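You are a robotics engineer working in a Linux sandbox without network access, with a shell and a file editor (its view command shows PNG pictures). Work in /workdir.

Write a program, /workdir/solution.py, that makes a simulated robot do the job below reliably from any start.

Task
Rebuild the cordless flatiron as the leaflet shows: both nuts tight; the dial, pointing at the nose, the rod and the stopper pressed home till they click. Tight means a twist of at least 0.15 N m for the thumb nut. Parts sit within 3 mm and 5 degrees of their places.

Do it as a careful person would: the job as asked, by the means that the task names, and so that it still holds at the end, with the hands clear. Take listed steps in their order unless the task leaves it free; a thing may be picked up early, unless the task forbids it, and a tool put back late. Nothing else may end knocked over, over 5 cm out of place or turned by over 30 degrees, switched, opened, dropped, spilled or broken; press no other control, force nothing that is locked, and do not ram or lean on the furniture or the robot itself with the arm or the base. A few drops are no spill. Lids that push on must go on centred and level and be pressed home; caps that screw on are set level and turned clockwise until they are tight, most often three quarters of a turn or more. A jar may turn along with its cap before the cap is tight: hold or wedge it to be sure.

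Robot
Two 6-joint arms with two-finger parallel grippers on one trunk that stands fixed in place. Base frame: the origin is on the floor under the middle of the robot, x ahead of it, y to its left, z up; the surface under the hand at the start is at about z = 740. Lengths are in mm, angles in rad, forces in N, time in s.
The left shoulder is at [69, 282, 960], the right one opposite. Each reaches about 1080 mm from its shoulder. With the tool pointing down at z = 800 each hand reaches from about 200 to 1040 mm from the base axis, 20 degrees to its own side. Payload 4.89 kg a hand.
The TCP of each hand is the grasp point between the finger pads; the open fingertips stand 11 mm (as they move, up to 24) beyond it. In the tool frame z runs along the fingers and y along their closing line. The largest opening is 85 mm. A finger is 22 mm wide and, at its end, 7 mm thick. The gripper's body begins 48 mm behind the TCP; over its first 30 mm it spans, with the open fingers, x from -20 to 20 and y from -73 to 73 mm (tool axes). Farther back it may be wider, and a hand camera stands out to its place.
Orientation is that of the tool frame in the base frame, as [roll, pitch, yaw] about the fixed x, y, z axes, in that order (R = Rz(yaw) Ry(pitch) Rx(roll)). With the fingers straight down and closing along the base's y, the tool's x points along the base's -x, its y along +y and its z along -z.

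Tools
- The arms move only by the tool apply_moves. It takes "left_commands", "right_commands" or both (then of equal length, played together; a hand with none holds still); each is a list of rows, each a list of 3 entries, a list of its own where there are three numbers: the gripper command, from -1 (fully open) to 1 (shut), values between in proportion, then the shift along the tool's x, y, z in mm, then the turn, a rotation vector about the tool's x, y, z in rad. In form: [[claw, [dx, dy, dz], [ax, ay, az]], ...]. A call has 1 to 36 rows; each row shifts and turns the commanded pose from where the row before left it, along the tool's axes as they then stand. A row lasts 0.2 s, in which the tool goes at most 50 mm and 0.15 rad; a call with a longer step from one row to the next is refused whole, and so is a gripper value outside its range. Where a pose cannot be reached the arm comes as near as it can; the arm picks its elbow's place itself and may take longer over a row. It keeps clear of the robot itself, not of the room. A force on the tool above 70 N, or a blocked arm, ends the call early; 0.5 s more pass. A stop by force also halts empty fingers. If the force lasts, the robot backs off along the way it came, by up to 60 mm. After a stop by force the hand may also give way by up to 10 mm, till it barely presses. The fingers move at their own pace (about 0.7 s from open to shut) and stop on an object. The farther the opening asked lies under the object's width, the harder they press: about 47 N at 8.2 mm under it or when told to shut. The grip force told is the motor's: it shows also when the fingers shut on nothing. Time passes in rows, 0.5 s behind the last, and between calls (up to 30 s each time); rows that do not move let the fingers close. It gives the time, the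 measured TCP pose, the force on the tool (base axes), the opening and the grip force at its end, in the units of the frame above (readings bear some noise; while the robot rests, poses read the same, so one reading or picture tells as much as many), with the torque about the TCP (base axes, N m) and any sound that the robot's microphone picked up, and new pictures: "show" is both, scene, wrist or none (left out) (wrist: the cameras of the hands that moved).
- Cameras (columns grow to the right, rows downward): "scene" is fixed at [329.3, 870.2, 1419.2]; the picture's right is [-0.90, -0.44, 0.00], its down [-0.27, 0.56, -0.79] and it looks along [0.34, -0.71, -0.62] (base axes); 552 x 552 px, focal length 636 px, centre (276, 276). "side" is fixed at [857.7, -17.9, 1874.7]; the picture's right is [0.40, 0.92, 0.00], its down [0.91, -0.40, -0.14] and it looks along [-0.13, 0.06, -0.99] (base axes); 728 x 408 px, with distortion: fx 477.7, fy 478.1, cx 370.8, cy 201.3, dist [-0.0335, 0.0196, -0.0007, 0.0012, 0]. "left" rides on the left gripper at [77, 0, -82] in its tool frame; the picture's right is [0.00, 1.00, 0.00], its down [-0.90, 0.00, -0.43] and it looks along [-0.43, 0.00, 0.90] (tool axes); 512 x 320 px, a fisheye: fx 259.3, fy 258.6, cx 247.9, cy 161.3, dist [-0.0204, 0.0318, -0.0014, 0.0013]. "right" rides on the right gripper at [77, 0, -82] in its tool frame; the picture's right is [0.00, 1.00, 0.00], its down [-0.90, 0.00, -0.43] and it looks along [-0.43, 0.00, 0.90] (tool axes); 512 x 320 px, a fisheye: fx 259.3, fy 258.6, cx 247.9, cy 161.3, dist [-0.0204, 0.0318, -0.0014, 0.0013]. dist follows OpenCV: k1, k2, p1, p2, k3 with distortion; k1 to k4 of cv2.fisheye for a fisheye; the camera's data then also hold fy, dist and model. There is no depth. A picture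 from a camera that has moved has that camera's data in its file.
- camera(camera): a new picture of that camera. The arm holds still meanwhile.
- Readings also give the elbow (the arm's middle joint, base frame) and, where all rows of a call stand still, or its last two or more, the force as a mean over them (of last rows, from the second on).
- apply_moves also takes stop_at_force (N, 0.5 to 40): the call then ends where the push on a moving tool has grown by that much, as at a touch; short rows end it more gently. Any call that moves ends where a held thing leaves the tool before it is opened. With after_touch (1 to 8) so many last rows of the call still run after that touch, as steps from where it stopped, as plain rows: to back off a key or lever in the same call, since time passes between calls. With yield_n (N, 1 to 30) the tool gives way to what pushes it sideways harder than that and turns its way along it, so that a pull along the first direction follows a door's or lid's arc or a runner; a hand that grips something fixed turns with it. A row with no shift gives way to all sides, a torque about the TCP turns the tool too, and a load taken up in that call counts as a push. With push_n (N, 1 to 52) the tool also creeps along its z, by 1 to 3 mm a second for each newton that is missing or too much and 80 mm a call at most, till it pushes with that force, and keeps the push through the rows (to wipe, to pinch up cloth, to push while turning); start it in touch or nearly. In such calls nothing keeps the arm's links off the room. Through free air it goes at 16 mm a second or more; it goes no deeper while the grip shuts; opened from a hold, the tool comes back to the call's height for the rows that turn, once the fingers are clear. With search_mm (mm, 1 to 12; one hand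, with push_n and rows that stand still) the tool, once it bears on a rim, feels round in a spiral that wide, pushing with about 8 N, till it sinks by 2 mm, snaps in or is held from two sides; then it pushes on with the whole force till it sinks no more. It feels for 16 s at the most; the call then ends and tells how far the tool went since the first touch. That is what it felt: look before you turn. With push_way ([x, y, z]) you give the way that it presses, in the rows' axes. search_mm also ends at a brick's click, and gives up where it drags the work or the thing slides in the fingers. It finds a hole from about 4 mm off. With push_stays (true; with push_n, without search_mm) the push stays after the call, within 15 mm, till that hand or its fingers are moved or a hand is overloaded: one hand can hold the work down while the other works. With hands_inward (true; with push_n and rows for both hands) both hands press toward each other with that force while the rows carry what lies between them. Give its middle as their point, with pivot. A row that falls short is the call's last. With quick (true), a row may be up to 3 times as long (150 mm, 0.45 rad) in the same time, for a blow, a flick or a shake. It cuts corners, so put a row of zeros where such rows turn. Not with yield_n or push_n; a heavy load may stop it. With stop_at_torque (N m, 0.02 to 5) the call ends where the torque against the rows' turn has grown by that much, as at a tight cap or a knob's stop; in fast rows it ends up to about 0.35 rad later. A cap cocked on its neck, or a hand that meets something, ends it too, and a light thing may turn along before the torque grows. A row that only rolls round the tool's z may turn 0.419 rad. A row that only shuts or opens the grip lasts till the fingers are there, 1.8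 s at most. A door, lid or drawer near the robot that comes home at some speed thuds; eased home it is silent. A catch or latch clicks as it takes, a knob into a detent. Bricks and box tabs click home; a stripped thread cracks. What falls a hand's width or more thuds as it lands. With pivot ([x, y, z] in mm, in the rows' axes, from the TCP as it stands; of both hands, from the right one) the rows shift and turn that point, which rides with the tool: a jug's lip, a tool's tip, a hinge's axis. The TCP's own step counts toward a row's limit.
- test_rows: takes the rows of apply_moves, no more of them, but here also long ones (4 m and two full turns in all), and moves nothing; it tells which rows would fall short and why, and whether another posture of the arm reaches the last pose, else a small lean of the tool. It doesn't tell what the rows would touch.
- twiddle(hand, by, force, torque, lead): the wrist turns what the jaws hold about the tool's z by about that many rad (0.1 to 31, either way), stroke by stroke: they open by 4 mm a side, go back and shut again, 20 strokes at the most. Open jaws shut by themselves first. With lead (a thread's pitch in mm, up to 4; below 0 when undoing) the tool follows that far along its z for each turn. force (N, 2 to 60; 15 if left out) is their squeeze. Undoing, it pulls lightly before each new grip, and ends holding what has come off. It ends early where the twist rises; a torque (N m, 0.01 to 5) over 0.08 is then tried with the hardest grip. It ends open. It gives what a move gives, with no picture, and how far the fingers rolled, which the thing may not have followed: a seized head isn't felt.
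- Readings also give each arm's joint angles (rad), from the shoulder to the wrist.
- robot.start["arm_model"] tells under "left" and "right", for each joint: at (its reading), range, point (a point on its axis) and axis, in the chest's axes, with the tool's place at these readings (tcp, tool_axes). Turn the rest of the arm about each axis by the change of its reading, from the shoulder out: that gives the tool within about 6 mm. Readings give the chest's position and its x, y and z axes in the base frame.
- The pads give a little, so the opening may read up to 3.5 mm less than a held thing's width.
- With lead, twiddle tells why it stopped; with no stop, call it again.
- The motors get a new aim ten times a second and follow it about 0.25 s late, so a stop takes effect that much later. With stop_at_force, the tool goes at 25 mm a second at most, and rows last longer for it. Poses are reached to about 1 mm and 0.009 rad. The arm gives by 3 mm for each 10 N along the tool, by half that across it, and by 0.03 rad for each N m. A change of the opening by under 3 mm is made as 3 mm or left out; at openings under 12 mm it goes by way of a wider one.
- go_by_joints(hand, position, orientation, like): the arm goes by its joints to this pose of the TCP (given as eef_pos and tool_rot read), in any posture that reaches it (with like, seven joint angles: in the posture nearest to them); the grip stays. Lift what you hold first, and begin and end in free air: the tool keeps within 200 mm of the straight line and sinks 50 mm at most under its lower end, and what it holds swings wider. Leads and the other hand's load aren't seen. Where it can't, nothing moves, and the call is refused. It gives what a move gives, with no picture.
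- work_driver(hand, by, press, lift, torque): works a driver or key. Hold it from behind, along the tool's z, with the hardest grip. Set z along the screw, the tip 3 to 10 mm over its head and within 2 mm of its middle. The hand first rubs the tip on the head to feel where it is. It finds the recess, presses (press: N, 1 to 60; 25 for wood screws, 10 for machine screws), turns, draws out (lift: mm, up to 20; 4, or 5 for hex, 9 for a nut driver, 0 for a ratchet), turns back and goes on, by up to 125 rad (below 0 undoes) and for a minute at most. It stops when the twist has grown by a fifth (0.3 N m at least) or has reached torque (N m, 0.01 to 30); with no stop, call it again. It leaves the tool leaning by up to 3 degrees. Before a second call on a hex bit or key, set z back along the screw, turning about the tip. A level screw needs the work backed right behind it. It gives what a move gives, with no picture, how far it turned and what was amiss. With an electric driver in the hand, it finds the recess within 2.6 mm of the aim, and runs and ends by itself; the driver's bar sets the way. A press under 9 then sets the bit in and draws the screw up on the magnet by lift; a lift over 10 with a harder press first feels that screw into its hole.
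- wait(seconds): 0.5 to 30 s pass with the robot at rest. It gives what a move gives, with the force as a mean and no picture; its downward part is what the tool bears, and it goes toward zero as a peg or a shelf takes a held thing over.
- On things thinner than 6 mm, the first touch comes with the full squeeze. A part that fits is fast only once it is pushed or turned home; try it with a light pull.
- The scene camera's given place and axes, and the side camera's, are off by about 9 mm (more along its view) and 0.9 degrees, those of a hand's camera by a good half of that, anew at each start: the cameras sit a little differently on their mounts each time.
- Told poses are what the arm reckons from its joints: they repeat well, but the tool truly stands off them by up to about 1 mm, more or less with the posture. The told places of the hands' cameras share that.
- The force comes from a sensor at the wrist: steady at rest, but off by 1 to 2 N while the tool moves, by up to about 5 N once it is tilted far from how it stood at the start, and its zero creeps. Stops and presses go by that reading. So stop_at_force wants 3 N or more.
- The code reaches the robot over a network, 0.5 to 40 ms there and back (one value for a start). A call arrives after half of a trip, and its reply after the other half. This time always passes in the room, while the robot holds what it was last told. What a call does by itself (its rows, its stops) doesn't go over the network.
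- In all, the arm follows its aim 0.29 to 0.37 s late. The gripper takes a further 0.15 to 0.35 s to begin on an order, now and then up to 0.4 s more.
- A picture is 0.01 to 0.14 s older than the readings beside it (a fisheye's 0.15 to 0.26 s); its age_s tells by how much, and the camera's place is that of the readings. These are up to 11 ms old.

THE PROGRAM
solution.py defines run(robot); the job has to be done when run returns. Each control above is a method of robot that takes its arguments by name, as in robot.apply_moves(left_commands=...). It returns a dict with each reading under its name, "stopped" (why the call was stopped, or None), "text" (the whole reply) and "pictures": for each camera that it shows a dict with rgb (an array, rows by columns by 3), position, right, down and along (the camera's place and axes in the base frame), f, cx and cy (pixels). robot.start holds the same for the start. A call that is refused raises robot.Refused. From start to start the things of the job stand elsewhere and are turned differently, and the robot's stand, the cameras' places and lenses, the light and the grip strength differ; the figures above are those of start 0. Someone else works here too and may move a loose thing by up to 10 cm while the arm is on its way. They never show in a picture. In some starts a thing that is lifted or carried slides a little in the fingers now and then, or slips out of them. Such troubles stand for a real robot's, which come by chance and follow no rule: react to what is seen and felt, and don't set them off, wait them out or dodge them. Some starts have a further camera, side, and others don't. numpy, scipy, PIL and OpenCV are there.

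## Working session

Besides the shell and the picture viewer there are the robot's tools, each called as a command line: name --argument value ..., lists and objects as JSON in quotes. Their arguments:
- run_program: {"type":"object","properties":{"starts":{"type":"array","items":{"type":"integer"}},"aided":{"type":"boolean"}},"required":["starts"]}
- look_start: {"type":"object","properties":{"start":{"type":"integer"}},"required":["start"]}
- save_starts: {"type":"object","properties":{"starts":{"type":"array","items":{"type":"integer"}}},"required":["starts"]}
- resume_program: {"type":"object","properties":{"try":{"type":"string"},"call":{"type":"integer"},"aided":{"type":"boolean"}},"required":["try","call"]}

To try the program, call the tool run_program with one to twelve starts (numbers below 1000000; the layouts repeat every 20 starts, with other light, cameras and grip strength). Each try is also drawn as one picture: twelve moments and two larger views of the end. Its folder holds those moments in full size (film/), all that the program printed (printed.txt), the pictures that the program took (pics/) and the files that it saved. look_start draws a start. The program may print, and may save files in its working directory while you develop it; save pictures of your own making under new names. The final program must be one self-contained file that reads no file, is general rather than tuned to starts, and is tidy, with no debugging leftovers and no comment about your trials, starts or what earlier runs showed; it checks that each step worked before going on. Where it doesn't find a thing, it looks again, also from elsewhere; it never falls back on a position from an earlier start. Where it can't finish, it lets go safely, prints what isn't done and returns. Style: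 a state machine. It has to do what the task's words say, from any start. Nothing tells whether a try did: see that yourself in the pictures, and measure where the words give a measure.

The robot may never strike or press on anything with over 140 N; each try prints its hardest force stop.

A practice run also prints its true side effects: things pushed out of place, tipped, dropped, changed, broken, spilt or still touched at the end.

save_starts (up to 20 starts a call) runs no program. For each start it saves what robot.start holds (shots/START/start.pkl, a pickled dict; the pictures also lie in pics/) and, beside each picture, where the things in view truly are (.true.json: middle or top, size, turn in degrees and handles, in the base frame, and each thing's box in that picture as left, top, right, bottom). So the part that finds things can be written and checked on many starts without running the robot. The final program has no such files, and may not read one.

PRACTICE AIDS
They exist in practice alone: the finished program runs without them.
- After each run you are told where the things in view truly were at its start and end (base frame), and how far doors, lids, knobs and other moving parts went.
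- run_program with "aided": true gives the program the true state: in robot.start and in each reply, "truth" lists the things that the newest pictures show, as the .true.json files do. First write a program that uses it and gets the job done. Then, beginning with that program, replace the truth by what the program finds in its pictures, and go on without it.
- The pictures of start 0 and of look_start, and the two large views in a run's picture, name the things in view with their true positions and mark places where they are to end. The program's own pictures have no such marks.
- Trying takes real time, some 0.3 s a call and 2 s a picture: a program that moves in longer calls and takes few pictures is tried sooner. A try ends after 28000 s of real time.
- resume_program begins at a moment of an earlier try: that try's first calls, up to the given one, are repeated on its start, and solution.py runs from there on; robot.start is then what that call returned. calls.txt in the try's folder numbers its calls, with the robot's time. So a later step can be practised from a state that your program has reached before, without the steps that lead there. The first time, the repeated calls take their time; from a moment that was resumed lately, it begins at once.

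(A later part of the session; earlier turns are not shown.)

```bash
cd /workdir; md5sum solution.py; sed -n 1660,2210p solution.py
```

```text
7148b108e09d06bacf536d7872932a85  solution.py
BRACE_DISTANCE = 116.0
TRIES_PER_PART = 20
FINGER_ROOM = 20.0


class State(Enum):
    SURVEY = auto()
    CALIBRATE = auto()
    SEARCH = auto()
    FIND = auto()
    PLAN = auto()
    NUDGE = auto()
    GRIP = auto()
    SET_DOWN = auto()
    MOUNT = auto()
    PRESS = auto()
    SCREW = auto()
    CHECK = auto()
    RECOVER = auto()
    FINISH = auto()
    DONE = auto()


@dataclass
class Step:
    """What is known of the work on the present part."""
    places: list = None
    fallen: bool = False
    close_ups: list = ()
    grasp: Grasp = None
    purpose: State = None
    push: tuple = None
    spurned: tuple = ()
    in_the_way: str = None
    cleared: tuple = ()
    hold: np.ndarray = None
    regrips: int = 0
    second_go: bool = False
    on_iron: bool = False
    fast: bool = False
    tries: int = 0
    failed: State = None
    trouble: str = "no grasp served"


class Job:
    """The state machine: each state has a method of its name, which returns the next state."""

    def __init__(self, robot):
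        self.robot, self.room = robot, Room()
        self.arms = left, right = Arm(robot, "left"), Arm(robot, "right")
        left.partner, right.partner = right, left
        self.arm, self.uncalibrated = right, list(self.arms)
        self.to_do, self.overview, self.step = list(PARTS), [], Step()

    def run(self):
        state = State.SURVEY
        while state is not State.DONE:
            if self.step.tries >= TRIES_PER_PART:
                state = State.FINISH
            try:
                state = getattr(self, state.name.lower())()
            except (Setback, self.robot.Refused) as trouble:
                self.step.tries, self.step.trouble = self.step.tries + 1, str(trouble)
                self.step.failed, state = state, State.RECOVER

    @property
    def name(self):
        return self.step.in_the_way or self.to_do[0]

    @property
    def part(self):
        return PARTS[self.name]

    @property
    def iron(self):
        return self.room.things["soleplate"]

    @property
    def seat(self):
        return self.iron.pose @ frame(self.part.seat)

    @property
    def holding(self):
        return self.arm.squeeze > 2 and self.arm.width > self.arm.opening + 0.5

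    def confirm_hold(self):
        if not self.holding:
            raise Setback(f"the {self.name} has slipped out of the fingers")

    # ---- moving and looking

    def go(self, goal, arm=None):
        arm = arm or self.arm
        stopped = arm.follow(self.room.route(arm, goal), settle=2)
        if stopped:
            raise Setback(f"the {arm.side} arm stopped on its way: {stopped}")
        arm.trim()

    def park(self, arm):
        if gap(arm.tool, arm.rest)[0] > 10:
            self.go(arm.rest, arm)

    def use(self, arm):
        """Makes this the working arm, with the other one out of its way."""
        self.park(arm.partner)
        self.arm = arm

    def arm_for(self, point):
        left, right = self.arms
        return left if point[1] > 150 else right

    def look(self, tool):
        """A picture from this pose; it also tells anew how a carried part sits in the fingers."""
        self.go(tool)
        view = self.arm.picture()
        if self.arm.load:
            self.check_load(view)
        return view

    def look_from_first(self, tools, space):
        """A list with the picture from the first of these poses that has so much space, if any has."""
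        arm = self.arm
        clear = (tool for tool in tools if self.room.clearance(arm, tool, arm.width, arm.load, spare=1) > space)
        return [self.look(tool) for tool in itertools.islice(clear, 1)]

    def look_at(self, thing, candidates=None, count=2):
        tools = choose_viewpoints(self.room, self.arm, thing, candidates or viewpoints_around(thing), count)
        if not tools:
            raise Setback("there is no clear place to look from")
        return [self.look(tool) for tool in tools]

    def check_load(self, view):
        """Measures how the part sits in the fingers; of pictures that agree, the clearest counts."""
        arm, step, others = self.arm, self.step, self.room.others(*TRAYS)
        before = Thing(arm.load.shape, view.tool @ arm.load.pose, arm.load.score)
        usual = BETWEEN_PADS if before.shape.radius > 45 else AS_GRIPPED
        held = settle(before, [view], usual, BETWEEN_PADS, SLIDES, others, view.tool[:3, :3])
        if held.score < 0.48:
            raise Setback(f"the {self.name} does not show between the fingers as it should")
        if support(before, [view], others) > held.score - 0.12:
            held = likeliest([before, held])
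        view.carried, arm.load = [held], Thing(held.shape, inverse(view.tool) @ held.pose, held.score)
        slide = gap(inverse(step.hold), inverse(arm.load.pose))[0]
        if step.regrips < 2 and (slide > self.part.give or length(step.hold[:3, 2] - arm.load.pose[:3, 2]) > 7 * DEG):
            step.regrips += 1
            raise Setback(f"the {self.name} has slid in the fingers")

    def locate_iron(self, views):
        """Measures where the iron stands, searching ever farther from where it stood."""
        iron, others = self.iron, self.room.others("soleplate", *TRAYS)
        best = fit(iron, views, STANDING, others, (8, 4, 3, 2))
        for shifts, yaws in (((0,), range(-12, 13, 3)), (range(-80, 81, 40), range(-32, 33, 4))):
            if best.score < 0.5:
                poses = [shifted(turned(iron.pose, yaw * DEG * Z, iron.centre), shift)
                         for yaw in yaws for shift in box(shifts, shifts, [0])]
                best = likeliest([best, fit(scan(views, iron.shape, poses, 28)[0], views, STANDING, others)])
        if best.score < 0.4:
            raise Setback("the iron is not where it was")
        iron.pose, iron.score = shifted(best.pose, (self.room.table - best.pose[2, 3]) * Z), best.score

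    def find_on_iron(self, views):
        """The part as it sits in its place, or higher up on its pin."""
        kind, others = KINDS[self.name], self.room.others(self.name, *TRAYS)
        seated = fit(Thing(kind.shape, self.seat), views, SEATED, others, (4, 3, 2))
        if seated.score > 0.55:
            return seated
        poses = [self.seat @ frame(height * Z, yaw * DEG * Z) for yaw in (range(-24, 25, 8) if kind.period else (0,))
                 for height in np.arange(3, self.part.entry - self.part.seat[2] + 3, 4)]
        higher = likeliest(fit(guess, views, FREE, others) for guess in scan(views, kind.shape, poses, 4))
        return higher if higher.score > seated.score + 0.12 else seated

    def let_go(self):
        """Opens the fingers as far as there is room and lifts them clear of the part."""
        arm, room, name = self.arm, self.room, self.name
        thing, arm.load = Thing(arm.load.shape, arm.tool @ arm.load.pose), None
        room.note(name, thing)
        self.step.places = None
        self.step.on_iron = bool(self.room.built) and length((thing.pose - self.seat)[:2, 3]) < 25
        arm.set_opening(leeway(room, arm, shifted(arm.tool, 2 * Z), self.step.grasp.width, (name,))[0])
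        self.withdraw(arm)

    def withdraw(self, arm):
        """Lifts the hand and what it holds straight up until they are clear of everything; an empty hand then opens."""
        widths = [arm.width] if arm.load else [arm.width, 0, FULL_OPENING]
        rise = next((rise for rise in range(0, 150, 10) if all(
            self.room.clearance(arm, shifted(arm.aim, rise * Z), width, arm.load) > 25 for width in widths)), 45)
        stopped = rise and arm.rise(rise)
        if not arm.load and arm.opening < FULL_OPENING:
            arm.set_opening(FULL_OPENING)
        return stopped

    def put_down_here(self):
        self.arm.lower(self.room.table + 20, 25, 4)
        self.arm.bear_down(3)
        self.let_go()

    # ---- states

    def survey(self):
        """Looks over the table from high up and finds the large things."""
        self.overview = []
        for arm in self.arms:
            self.use(arm)
            places = [tool_pose((x - 30 * self.step.tries, arm.outward * y, 1060)) for x, y in SURVEY_PLACES]
            views = [self.look(tool) for tool in [arm.rest] + places]
            arm.camera.balance(views, box(range(420, 580, 5), range(-400, 400, 5), [self.room.table]))
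            self.overview += views
        self.room.map_table(self.overview)
        for name in KINDS:
            if name not in ("dial", "stopper") and not self.room.find(name, self.overview) and not KINDS[name].loose:
                raise Setback(f"the {name} is nowhere to be seen")
        self.room.add_blocks(self.overview)
        self.room.bare |= cells_near(self.iron, 45)
        self.uncalibrated = list(self.arms)
        return State.CALIBRATE

    def calibrate(self):
        """Views an arm's tray from several sides, to learn its camera and to see the small parts."""
        arm, room = self.uncalibrated[-1], self.room
        self.use(arm)
        target = max(room.trays, key=lambda tray: arm.outward * tray.centre[1]).centre
        views = [view for view in self.overview if view.camera is arm.camera]
        for yaw, back, distance in CALIBRATION_VIEWS:
            poses = (view_pose(target - nearer * X, distance, yaw * DEG, back * DEG) for nearer in range(20, 320, 30))
            views += self.look_from_first(poses, 25)
        things = room.others("leaflet", "rod", "stopper", *TRAYS)
        calibrate(arm.camera, views, things, [room.things["leaflet"]])
        for name, thing in room.things.items():
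            chosen = best_views(views, thing, count=4)
            if thing not in things and chosen and arm.outward * thing.centre[1] > -100:
                room.things[name] = fit(scan(chosen, thing.shape, [thing.pose], 16)[0], chosen, FLAT)
        for name in self.to_do:
            known = room.things.get(name)
            if not known or known.score < 0.55:
                found = room.guesses(name, views[-len(CALIBRATION_VIEWS):], KINDS[name].rests)
                if found and found[0].score > (known.score if known else KINDS[name].least):
                    room.note(name, found[0])
        self.uncalibrated.pop()
        return State.CALIBRATE if self.uncalibrated else State.FIND

    def search(self):
        """Looks for the part where it was last seen, then place by place all over the table."""
        room, name, step = self.room, self.name, self.step
        if step.in_the_way:
            return self.turn_to(None)
        if step.places is None:
            last = room.last_seen.get(name, room.trays[0].centre)
            places = [*box(range(310, 900, 190), range(-450, 600, 250), [room.table])]
            places = sorted((place for place in places if room.top[cell_of(place)]), key=lambda p: length(p - last))
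            step.places = [last] + [tray.centre for tray in room.trays if not step.fallen] + places
        while step.places:
            patch = Thing(SEARCH_PATCH, frame((*step.places.pop(0)[:2], room.table)))
            self.use(self.arm_for(patch.centre))
            views = [self.look(tool) for tool in choose_viewpoints(room, self.arm, patch, viewpoints_around(patch))]
            room.refresh(views)
            if views and room.find(name, views, fallen=step.fallen):
                return State.FIND
        step.places, step.tries, step.fallen, step.on_iron = None, step.tries + 2, True, bool(self.room.built)
        raise Setback(f"the {name} is nowhere to be seen")

    def find(self):
        """Takes a close look at the next part and measures how it lies."""
        room, name, step = self.room, self.name, self.step
        if name not in room.things:
            return State.SEARCH
        self.use(self.arm_for(room.things[name].centre))
        step.close_ups = self.look_at(room.things[name])
        room.follow_trays(step.close_ups, room.things[name].centre)
        room.refresh(step.close_ups, name)
        return State.PLAN if room.measure(name, step.close_ups, step.fallen) else State.SEARCH

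    def seat_goals(self):
        return [(0, pose) for pose in alike(self.name, self.seat)]

    def staging_goals(self):
        """Lists of poses in which to lay the part down for a better grasp, the most useful first."""
        kind = KINDS[self.name]
        wish, space = (STAGING_PLACE * np.array([1, self.arm.outward]), 90) if kind.loose else (WORK_PLACE, 125)
        spot = self.room.free_spot(self.name, wish, space)
        tiers = [(kind.rests[0], (0, 15, -15, 30, -30))]
        tiers += [(rest, range(-180, 180, 15)) for rest in kind.rests + kind.upsets]
        for rest, yaws in tiers:
            yield [(abs(yaw) / 15 + above, pose) for yaw in yaws for above in (0, 3, 6)
                   for pose in alike(self.name, resting(kind.shape, rest, yaw * DEG, spot + above * Z))]

    def pick_grasp(self, ignore):
        """Picks a grasp that serves to mount the part or else to lay it down better; tells whether there is one."""
        room, step = self.room, self.step
        untried = [grasp for grasp in self.part.grasps if not any(map(grasp.resembles, step.spurned))]
        plans = [(State.SET_DOWN, untried, goals) for goals in self.staging_goals()]
        if room.built and not step.in_the_way and (step.on_iron or room.lies_plainly(self.name)):
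            direct = [grasp for grasp in untried if grasp.pitch in self.part.mount_pitches]
            plans.insert(0, (State.MOUNT, direct, self.seat_goals()))
        for step.purpose, candidates, goals in plans:
            step.grasp = choose_grasp(room, self.arm, self.name, candidates, goals, ignore)
            if step.grasp:
                return True
        return False

    def pick_nudge(self, ignore):
        self.step.push = None if self.step.on_iron else choose_nudge(self.room, self.arm, self.name, ignore)
        return bool(self.step.push)

    def turn_to(self, neighbour):
        """Goes on with a neighbour that is in the way, or with None with the part itself."""
        step = self.step
        step.in_the_way, step.cleared, step.spurned = neighbour, step.cleared + (neighbour,), ()
        return State.FIND

    def plan(self):
        """Decides how to get at the part: grip it, lay a neighbour aside first, or push it free."""
        step = self.step
        if len(step.spurned) < 2 and self.pick_grasp(()):
            return State.GRIP
        if step.in_the_way:
            return self.turn_to(None)
        movable = [name for name in self.to_do[1:] if name not in step.cleared and not step.on_iron]
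        neighbour = self.room.nearest(self.name, movable, FINGER_ROOM)
        if neighbour:
            return self.turn_to(neighbour)
        if self.pick_nudge(()):
            return State.NUDGE
        if self.pick_grasp(self.to_do):
            return State.GRIP
        if self.pick_nudge(self.to_do):
            return State.NUDGE
        step.spurned = ()
        raise Setback(f"the fingers cannot get at the {self.name}")

    def nudge(self):
        """Pushes the part gently away from whatever keeps the fingers from it."""
        arm, step, thing = self.arm, self.step, self.room.things[self.name]
        start, end = step.push
        step.tries, step.spurned = step.tries + 1, ()
        arm.set_opening(0)
        self.go(shifted(start, 25 * Z))
        arm.home_in(start)
        if not arm.lower(start[2, 3], 20, 5):
            arm.slide(end, 12, stop_at_force=6)
            thing.pose = shifted(thing.pose, (arm.aim - start)[:3, 3])
            arm.slide(shifted(arm.aim, 4 * unit((start - end)[:3, 3])))
        self.withdraw(arm)
        return State.FIND

    def grip(self):
        """Picks the part up, having made sure at the last moment that it is still there."""
        arm, room, name, step = self.arm, self.room, self.name, self.step
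        thing, grasp, spurned = room.things[name], step.grasp, step.spurned
        step.spurned += (grasp,)
        tool = grasping_tool(thing, grasp)
        above = shifted(tool, (thing.corners[:, 2].max() - tool[2, 3] + 45) * Z)
        view = self.look(above)
        room.refresh([view], name)
        again = room.refit(name, [view], room.others(name))
        if gap(again.pose, thing.pose)[0] > 4 or again.score < 0.55 * thing.score:
            step.spurned = spurned
            raise Setback(f"the {name} has moved")
        thing = room.refit(name, step.close_ups + [view], room.others(name), (3, 2))
        tool = grasping_tool(thing, grasp)
        opening = leeway(room, arm, tool, grasp.width, (name,))[0]
        arm.set_opening(opening)
        above = shifted(tool, (above[2, 3] - tool[2, 3] - 8) * Z)
        arm.slide(above)
        arm.home_in(above)
        if arm.lower(tool[2, 3], 25, 7) and arm.tool[2, 3] > tool[2, 3] + 1.5:
            raise Setback(f"the fingers met something on their way to the {name}")
        if arm.set_opening(grasp.width - self.part.pinch) or abs(arm.width + 1 - grasp.width) > 5:
            arm.set_opening(opening)
            raise Setback(f"the fingers did not close on the {name}")
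        step.hold = inverse(grasp.pose) if grasp.cant else inverse(arm.tool) @ thing.pose
        step.spurned, step.second_go = (), False
        arm.load = Thing(room.things.pop(name).shape, step.hold)
        if self.withdraw(arm) or not self.holding:
            raise Setback(f"the {name} did not come up")
        return step.purpose

    def release_pose(self, goal_lists):
        """The tool pose that puts the held part at a goal of the first list that allows it."""
        for goals in goal_lists:
            tool = choose_release(self.room, self.arm, self.name, inverse(self.arm.load.pose), self.step.grasp.width,
                                  [(cost, shifted(goal, 2 * Z)) for cost, goal in goals])[1]
            if tool is not None:
                return shifted(tool, -2 * Z)
        raise Setback(f"the {self.name} sits too badly in the fingers")

    def set_down(self):
        """Lays the part on a free place of the table."""
        arm, tool = self.arm, self.release_pose(self.staging_goals())
        self.step.tries += 1
        self.go(shifted(tool, LONGEST_SLIDE * Z))
        arm.lower(tool[2, 3] + 2, 15, 5)
        self.confirm_hold()
        arm.bear_down(4)
        self.let_go()
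        return State.CHECK if self.name == "soleplate" else self.turn_to(None)

    def mount(self):
        """Measures the iron and the part in the fingers, then lowers the one onto the other."""
        arm, part = self.arm, self.part
        first_go, self.step.second_go = not self.step.second_go, False
        tool = self.release_pose([self.seat_goals()])
        turn = inverse(self.seat) @ tool @ arm.load.pose
        on_table, aside = shifted(tool, -part.seat[2] * Z), arm.aim[1, 3] - tool[1, 3]
        side, travel = np.copysign(1, aside), part.entry - part.seat[2]
        views = self.look_from_first([shifted(on_table, (0, side * 160, height)) for height in range(50, 200, 25)], 20)
        views += self.look_at(self.iron, viewpoints_beside(shifted(on_table, (STUD_TOP + 20) * Z), side), 1)
        self.locate_iron(views)
        hover = max(travel + 14, STUD_TOP - 15 - part.seat[2])
        views.append(self.look(shifted(self.seat @ turn @ inverse(arm.load.pose), hover * Z)))
        self.locate_iron(views)
        tool = self.seat @ turn @ inverse(arm.load.pose)
        above = shifted(tool, (travel + 5) * Z)
        arm.slide(above, 30)
        arm.home_in(above)
        arm.clicked, seated = False, tool[2, 3]
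        for height, speed in ((max(travel - 7, 2), 6), (2, 25)):
            self.confirm_hold()
            if arm.aim[2, 3] > seated + height + 1 and arm.lower(seated + height, speed, 9):
                break
        self.confirm_hold()
        arm.bear_down(7)
        if self.holding and arm.tool[2, 3] > seated + part.slack:
            arm.bear_down(12, search_mm=4)
            self.confirm_hold()
            arm.bear_down(7)
        self.confirm_hold()
        if arm.tool[2, 3] > seated + part.slack:
            self.step.second_go = first_go
            raise Setback(f"the {self.name} did not go down into its place")
        self.let_go()
        return State.CHECK

    def press(self):
        """Presses the part home with the shut fingertips, no harder than it takes to make it click."""
        arm, top = self.arm, moved(self.seat, KINDS[self.name].shape.high[2] * Z)
        tool = tool_pose(top + fingertip(0) * Z, yaw_of(self.iron.pose))
        self.withdraw(arm)
        arm.set_opening(0)
        self.go(shifted(tool, 14 * Z))
        arm.lower(tool[2, 3] + 4, 15, 4)
        for force in (15, 26, 38, 52):
            arm.bear_down(force, 5)
            if arm.clicked:
                break
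        self.step.fast = arm.clicked
        self.withdraw(arm)
        if not self.step.fast:
            raise Setback(f"the {self.name} did not click")
        return State.CHECK

    def screw(self):
        """Turns the nut clockwise until it is tight, while the other hand keeps the iron from turning along."""
        arm, helper, width = self.arm, self.arm.partner, self.step.grasp.width
        tool = tool_pose(self.seat[:3, 3] + (fingertip(width) + 4) * Z, yaw_of(self.iron.pose))
        self.go(shifted(tool, 30 * Z))
        arm.set_opening(width + 12)
        arm.home_in(tool)
        away = np.sign(REAR_X / 2 - self.part.seat[0]) * self.seat[:3, 0]
        with self.room.including(Thing(TURNING_HAND, self.seat)):
            brace = shifted(choose_brace(self.room, helper, self.seat[:3, 3] + BRACE_DISTANCE * away, away), 14 * Z)
            helper.set_opening(0)
            self.go(brace @ frame(-60 * Z), helper)
            helper.slide(brace, 100, settle=2)
            helper.lower(brace[2, 3] - 11, 20, 5)
            if helper.bear_down(15, push_stays=True) or abs(helper.tool[2, 3] + 15 - brace[2, 3]) > 6:
                raise Setback("the steadying hand did not come to rest on the handle")
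            for _ in range(6):
                if arm.lower(tool[2, 3], 25, 6):
                    raise Setback(f"the fingers did not get around the {self.name}")
                report = arm.twiddle(by=25, force=15, torque=NUT_TORQUE, lead=THREAD_PITCH)
                self.step.fast = "rose to the torque asked for" in report
                if "stopped" in report:
                    break
            helper.rise(14)
            helper.slide(brace @ frame(-60 * Z))
            self.park(helper)
        helper.set_opening(FULL_OPENING)
        self.withdraw(arm)
        if not self.step.fast:
            raise Setback(f"the {self.name} did not get tight")
        return State.CHECK

    def check(self):
        """Looks whether the part sits in its place, and sends it on to be made fast or to be set on anew."""
        room, name, step, part = self.room, self.name, self.step, self.part
        if self.room.built:
            room.things[name] = Thing(KINDS[name].shape, self.seat)
            step.close_ups = self.look_at(room.things[name])
            with suppress(Setback):
                self.locate_iron(step.close_ups)
            seen = room.things[name] = self.find_on_iron(step.close_ups)
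            aside, above, askew = misplacement(name, seen.pose, self.seat)
            if seen.score < 0.45 or aside > 6:
                step.on_iron, step.fallen = step.fast, True
                del room.things[name]
                raise Setback(f"the {name} does not show on the iron")
            if step.fast and (above > 3 or askew > 5 * DEG):
                raise Setback(f"the {name} is fast, but not in its place")
            if not step.fast and (above > part.slack + 0.5 or askew > part.play):
                step.tries, step.on_iron = step.tries + 1, True
                return State.PLAN
            if part.fastening and not step.fast:
                return State[part.fastening.upper()]
            del room.things[name]
        elif not room.measure(name, self.look_at(self.iron)):
            raise Setback("the soleplate is not where it was put")
        else:
            room.bare |= room.on_tray(GRID)
        self.room.built += (self.to_do.pop(0),)
        self.iron.shape, self.step = assembled(self.room.built), Step()
        return State.FIND if self.to_do else State.FINISH

    def recover(self):
        """Gets the hands out of whatever went wrong and picks the state from which to go on."""
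        arm, step = self.arm, self.step
        if arm.load and not self.holding:
            self.let_go()
            self.room.note(self.name, None)
            step.fallen = True
        elif arm.load and step.failed is State.SET_DOWN:
            self.put_down_here()
        self.withdraw(arm.partner)
        self.withdraw(arm)
        if self.uncalibrated:
            return State.SURVEY
        self.park(arm.partner)
        if arm.load:
            arm.rise(LONGEST_SLIDE)
            return State.MOUNT if step.second_go else State.SET_DOWN
        return State.CHECK if step.on_iron else State.FIND

    def finish(self):
        """Lays down what is still held, takes the hands clear and tells what, if anything, is left undone."""
        for lay_down in (self.set_down, self.put_down_here):
            with suppress(Setback, self.robot.Refused):
                if self.arm.load:
                    lay_down()
        for arm in self.arms:
            with suppress(Setback, self.robot.Refused):
                self.withdraw(arm)
                self.park(arm)
        if self.to_do:
            print(f"Not done: {', '.join(self.to_do)} ({self.step.trouble}).")
        else:
            print("The iron is rebuilt: both nuts are tight; the dial, the stopper and the rod have clicked.")
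        return State.DONE


def run(robot):
    Job(robot).run()
```

```bash
cd /workdir; cat > dev/sheet.py <<'E'
import sys,glob,cv2,numpy as np,os
run,s,lo,hi=int(sys.argv[1]),sys.argv[2],int(sys.argv[3]),int(sys.argv[4])
fs=[f for f in sorted(glob.glob(f'/workdir/runs/{run:03d}_start{s}/pics/*t.png'))][lo:hi]
ims=[]
for f in fs:
    im=cv2.resize(cv2.imread(f)[:,56:440],(192,160),interpolation=cv2.INTER_AREA); cv2.putText(im,os.path.basename(f)[:5],(2,11),0,.4,(0,255,0),1,cv2.LINE_AA); ims.append(im)
c=10
while len(ims)%c: ims.append(ims[0]*0)
cv2.imwrite(sys.argv[5],np.vstack([np.hstack(ims[i:i+c]) for i in range(0,len(ims),c)]))
E
python dev/sheet.py 19 613 10 90 sheet_a.png; python dev/sheet.py 19 613 90 170 sheet_b.png
```

```text
(no output)
```

View /workdir/sheet_a.png

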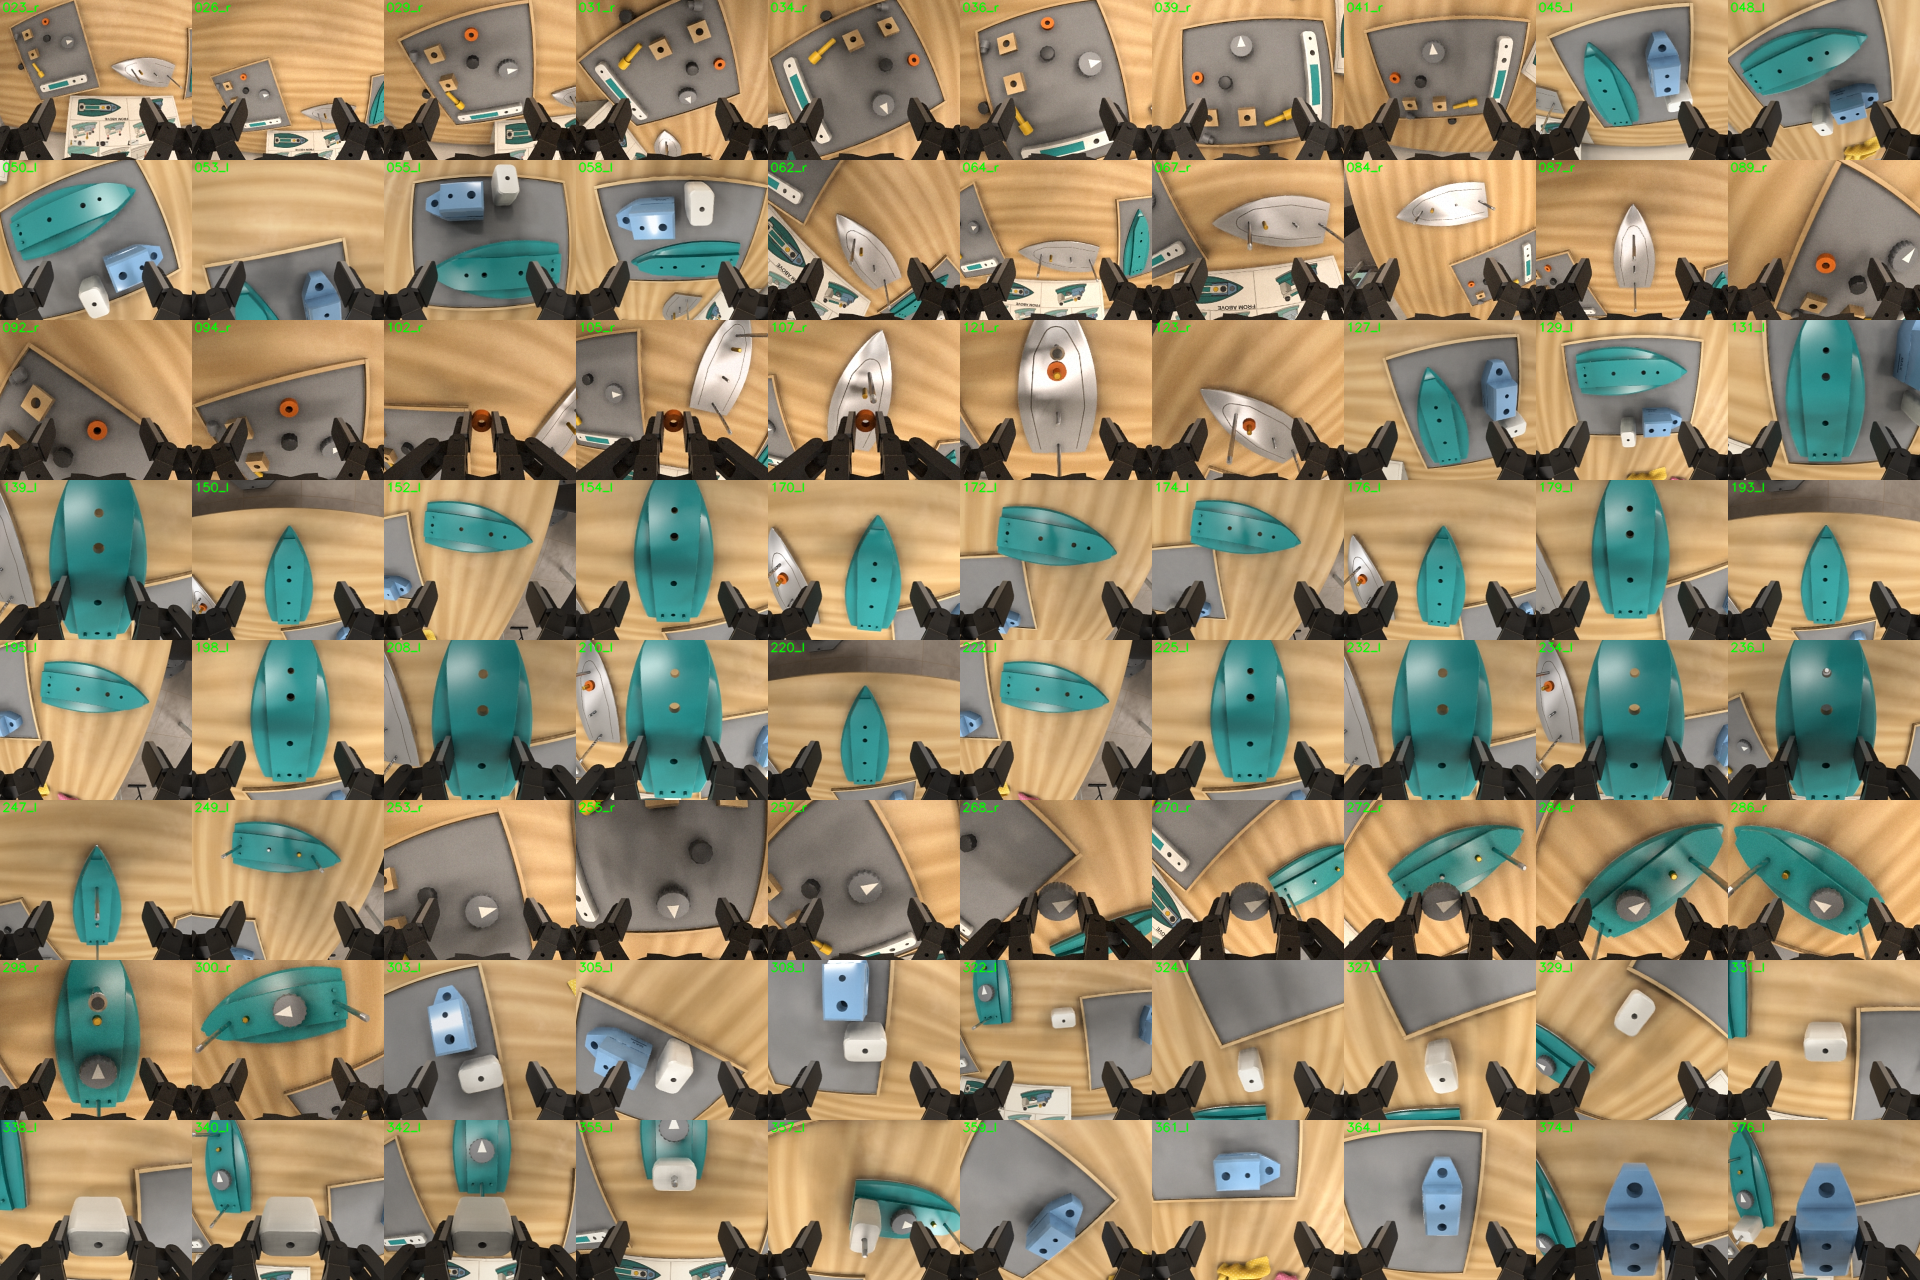

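View /workdir/sheet_b.png

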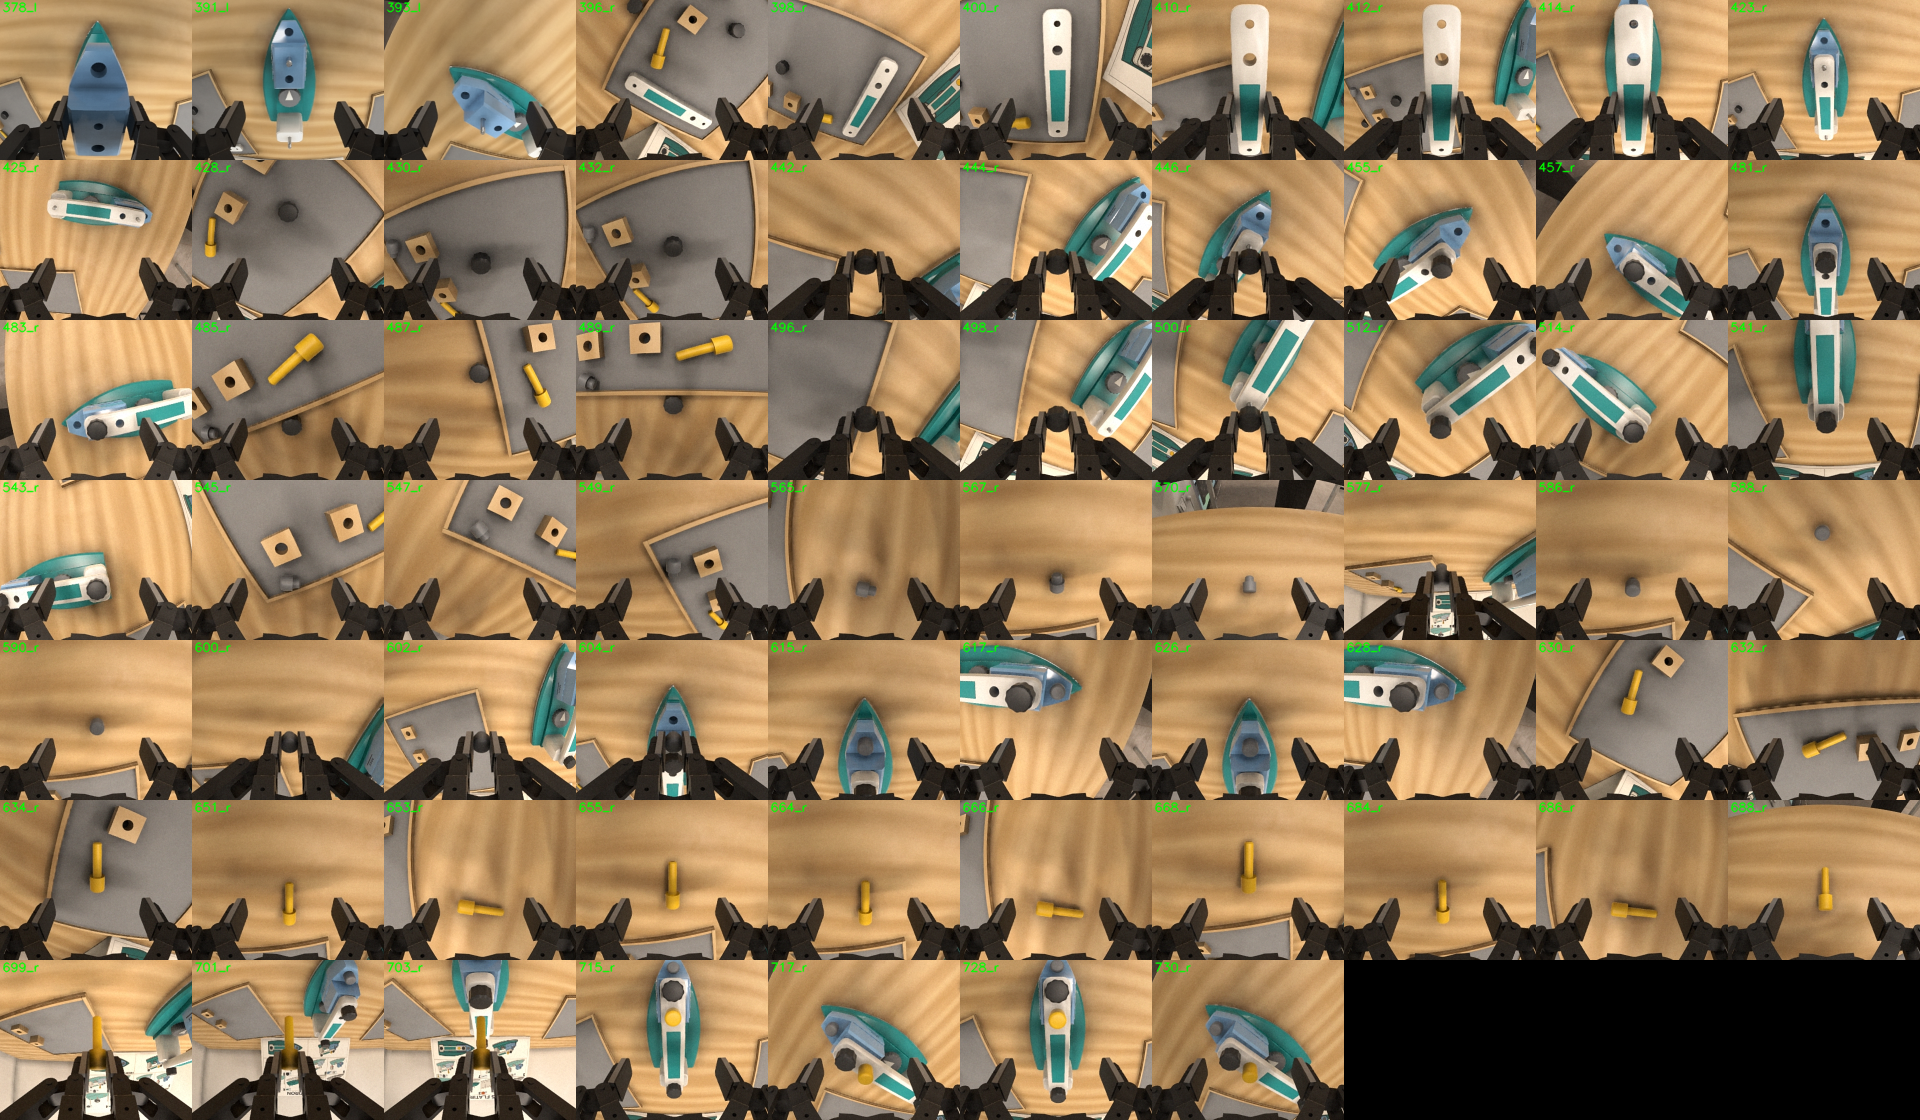

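```bash
cd /workdir; cat > dev/sheet.py <<'E'
import sys,glob,cv2,numpy as np,os
run=int(sys.argv[1])
for s in sys.argv[2:]:
    fs=sorted(glob.glob(f'/workdir/runs/{run:03d}_start{s}/pics/*t.png'))[24:]
    ims=[]
    for f in fs:
        im=cv2.resize(cv2.imread(f)[:,72:424],(154,140),interpolation=cv2.INTER_AREA); cv2.putText(im,os.path.basename(f)[:5],(2,11),0,.4,(0,255,0),1,cv2.LINE_AA); ims.append(im)
    c=13
    while len(ims)%c: ims.append(ims[0]*0)
    cv2.imwrite(f'/workdir/sheet_{s}.png',np.vstack([np.hstack(ims[i:i+c]) for i in range(0,len(ims),c)]))
E
python dev/sheet.py 19 608 609 610 611 612 613 614 615 616 617 618 619; ls sheet_*
```

```text
sheet_608.png
sheet_609.png
sheet_610.png
sheet_611.png
sheet_612.png
sheet_613.png
sheet_614.png
sheet_615.png
sheet_616.png
sheet_617.png
sheet_618.png
sheet_619.png
sheet_a.png
sheet_b.png
```

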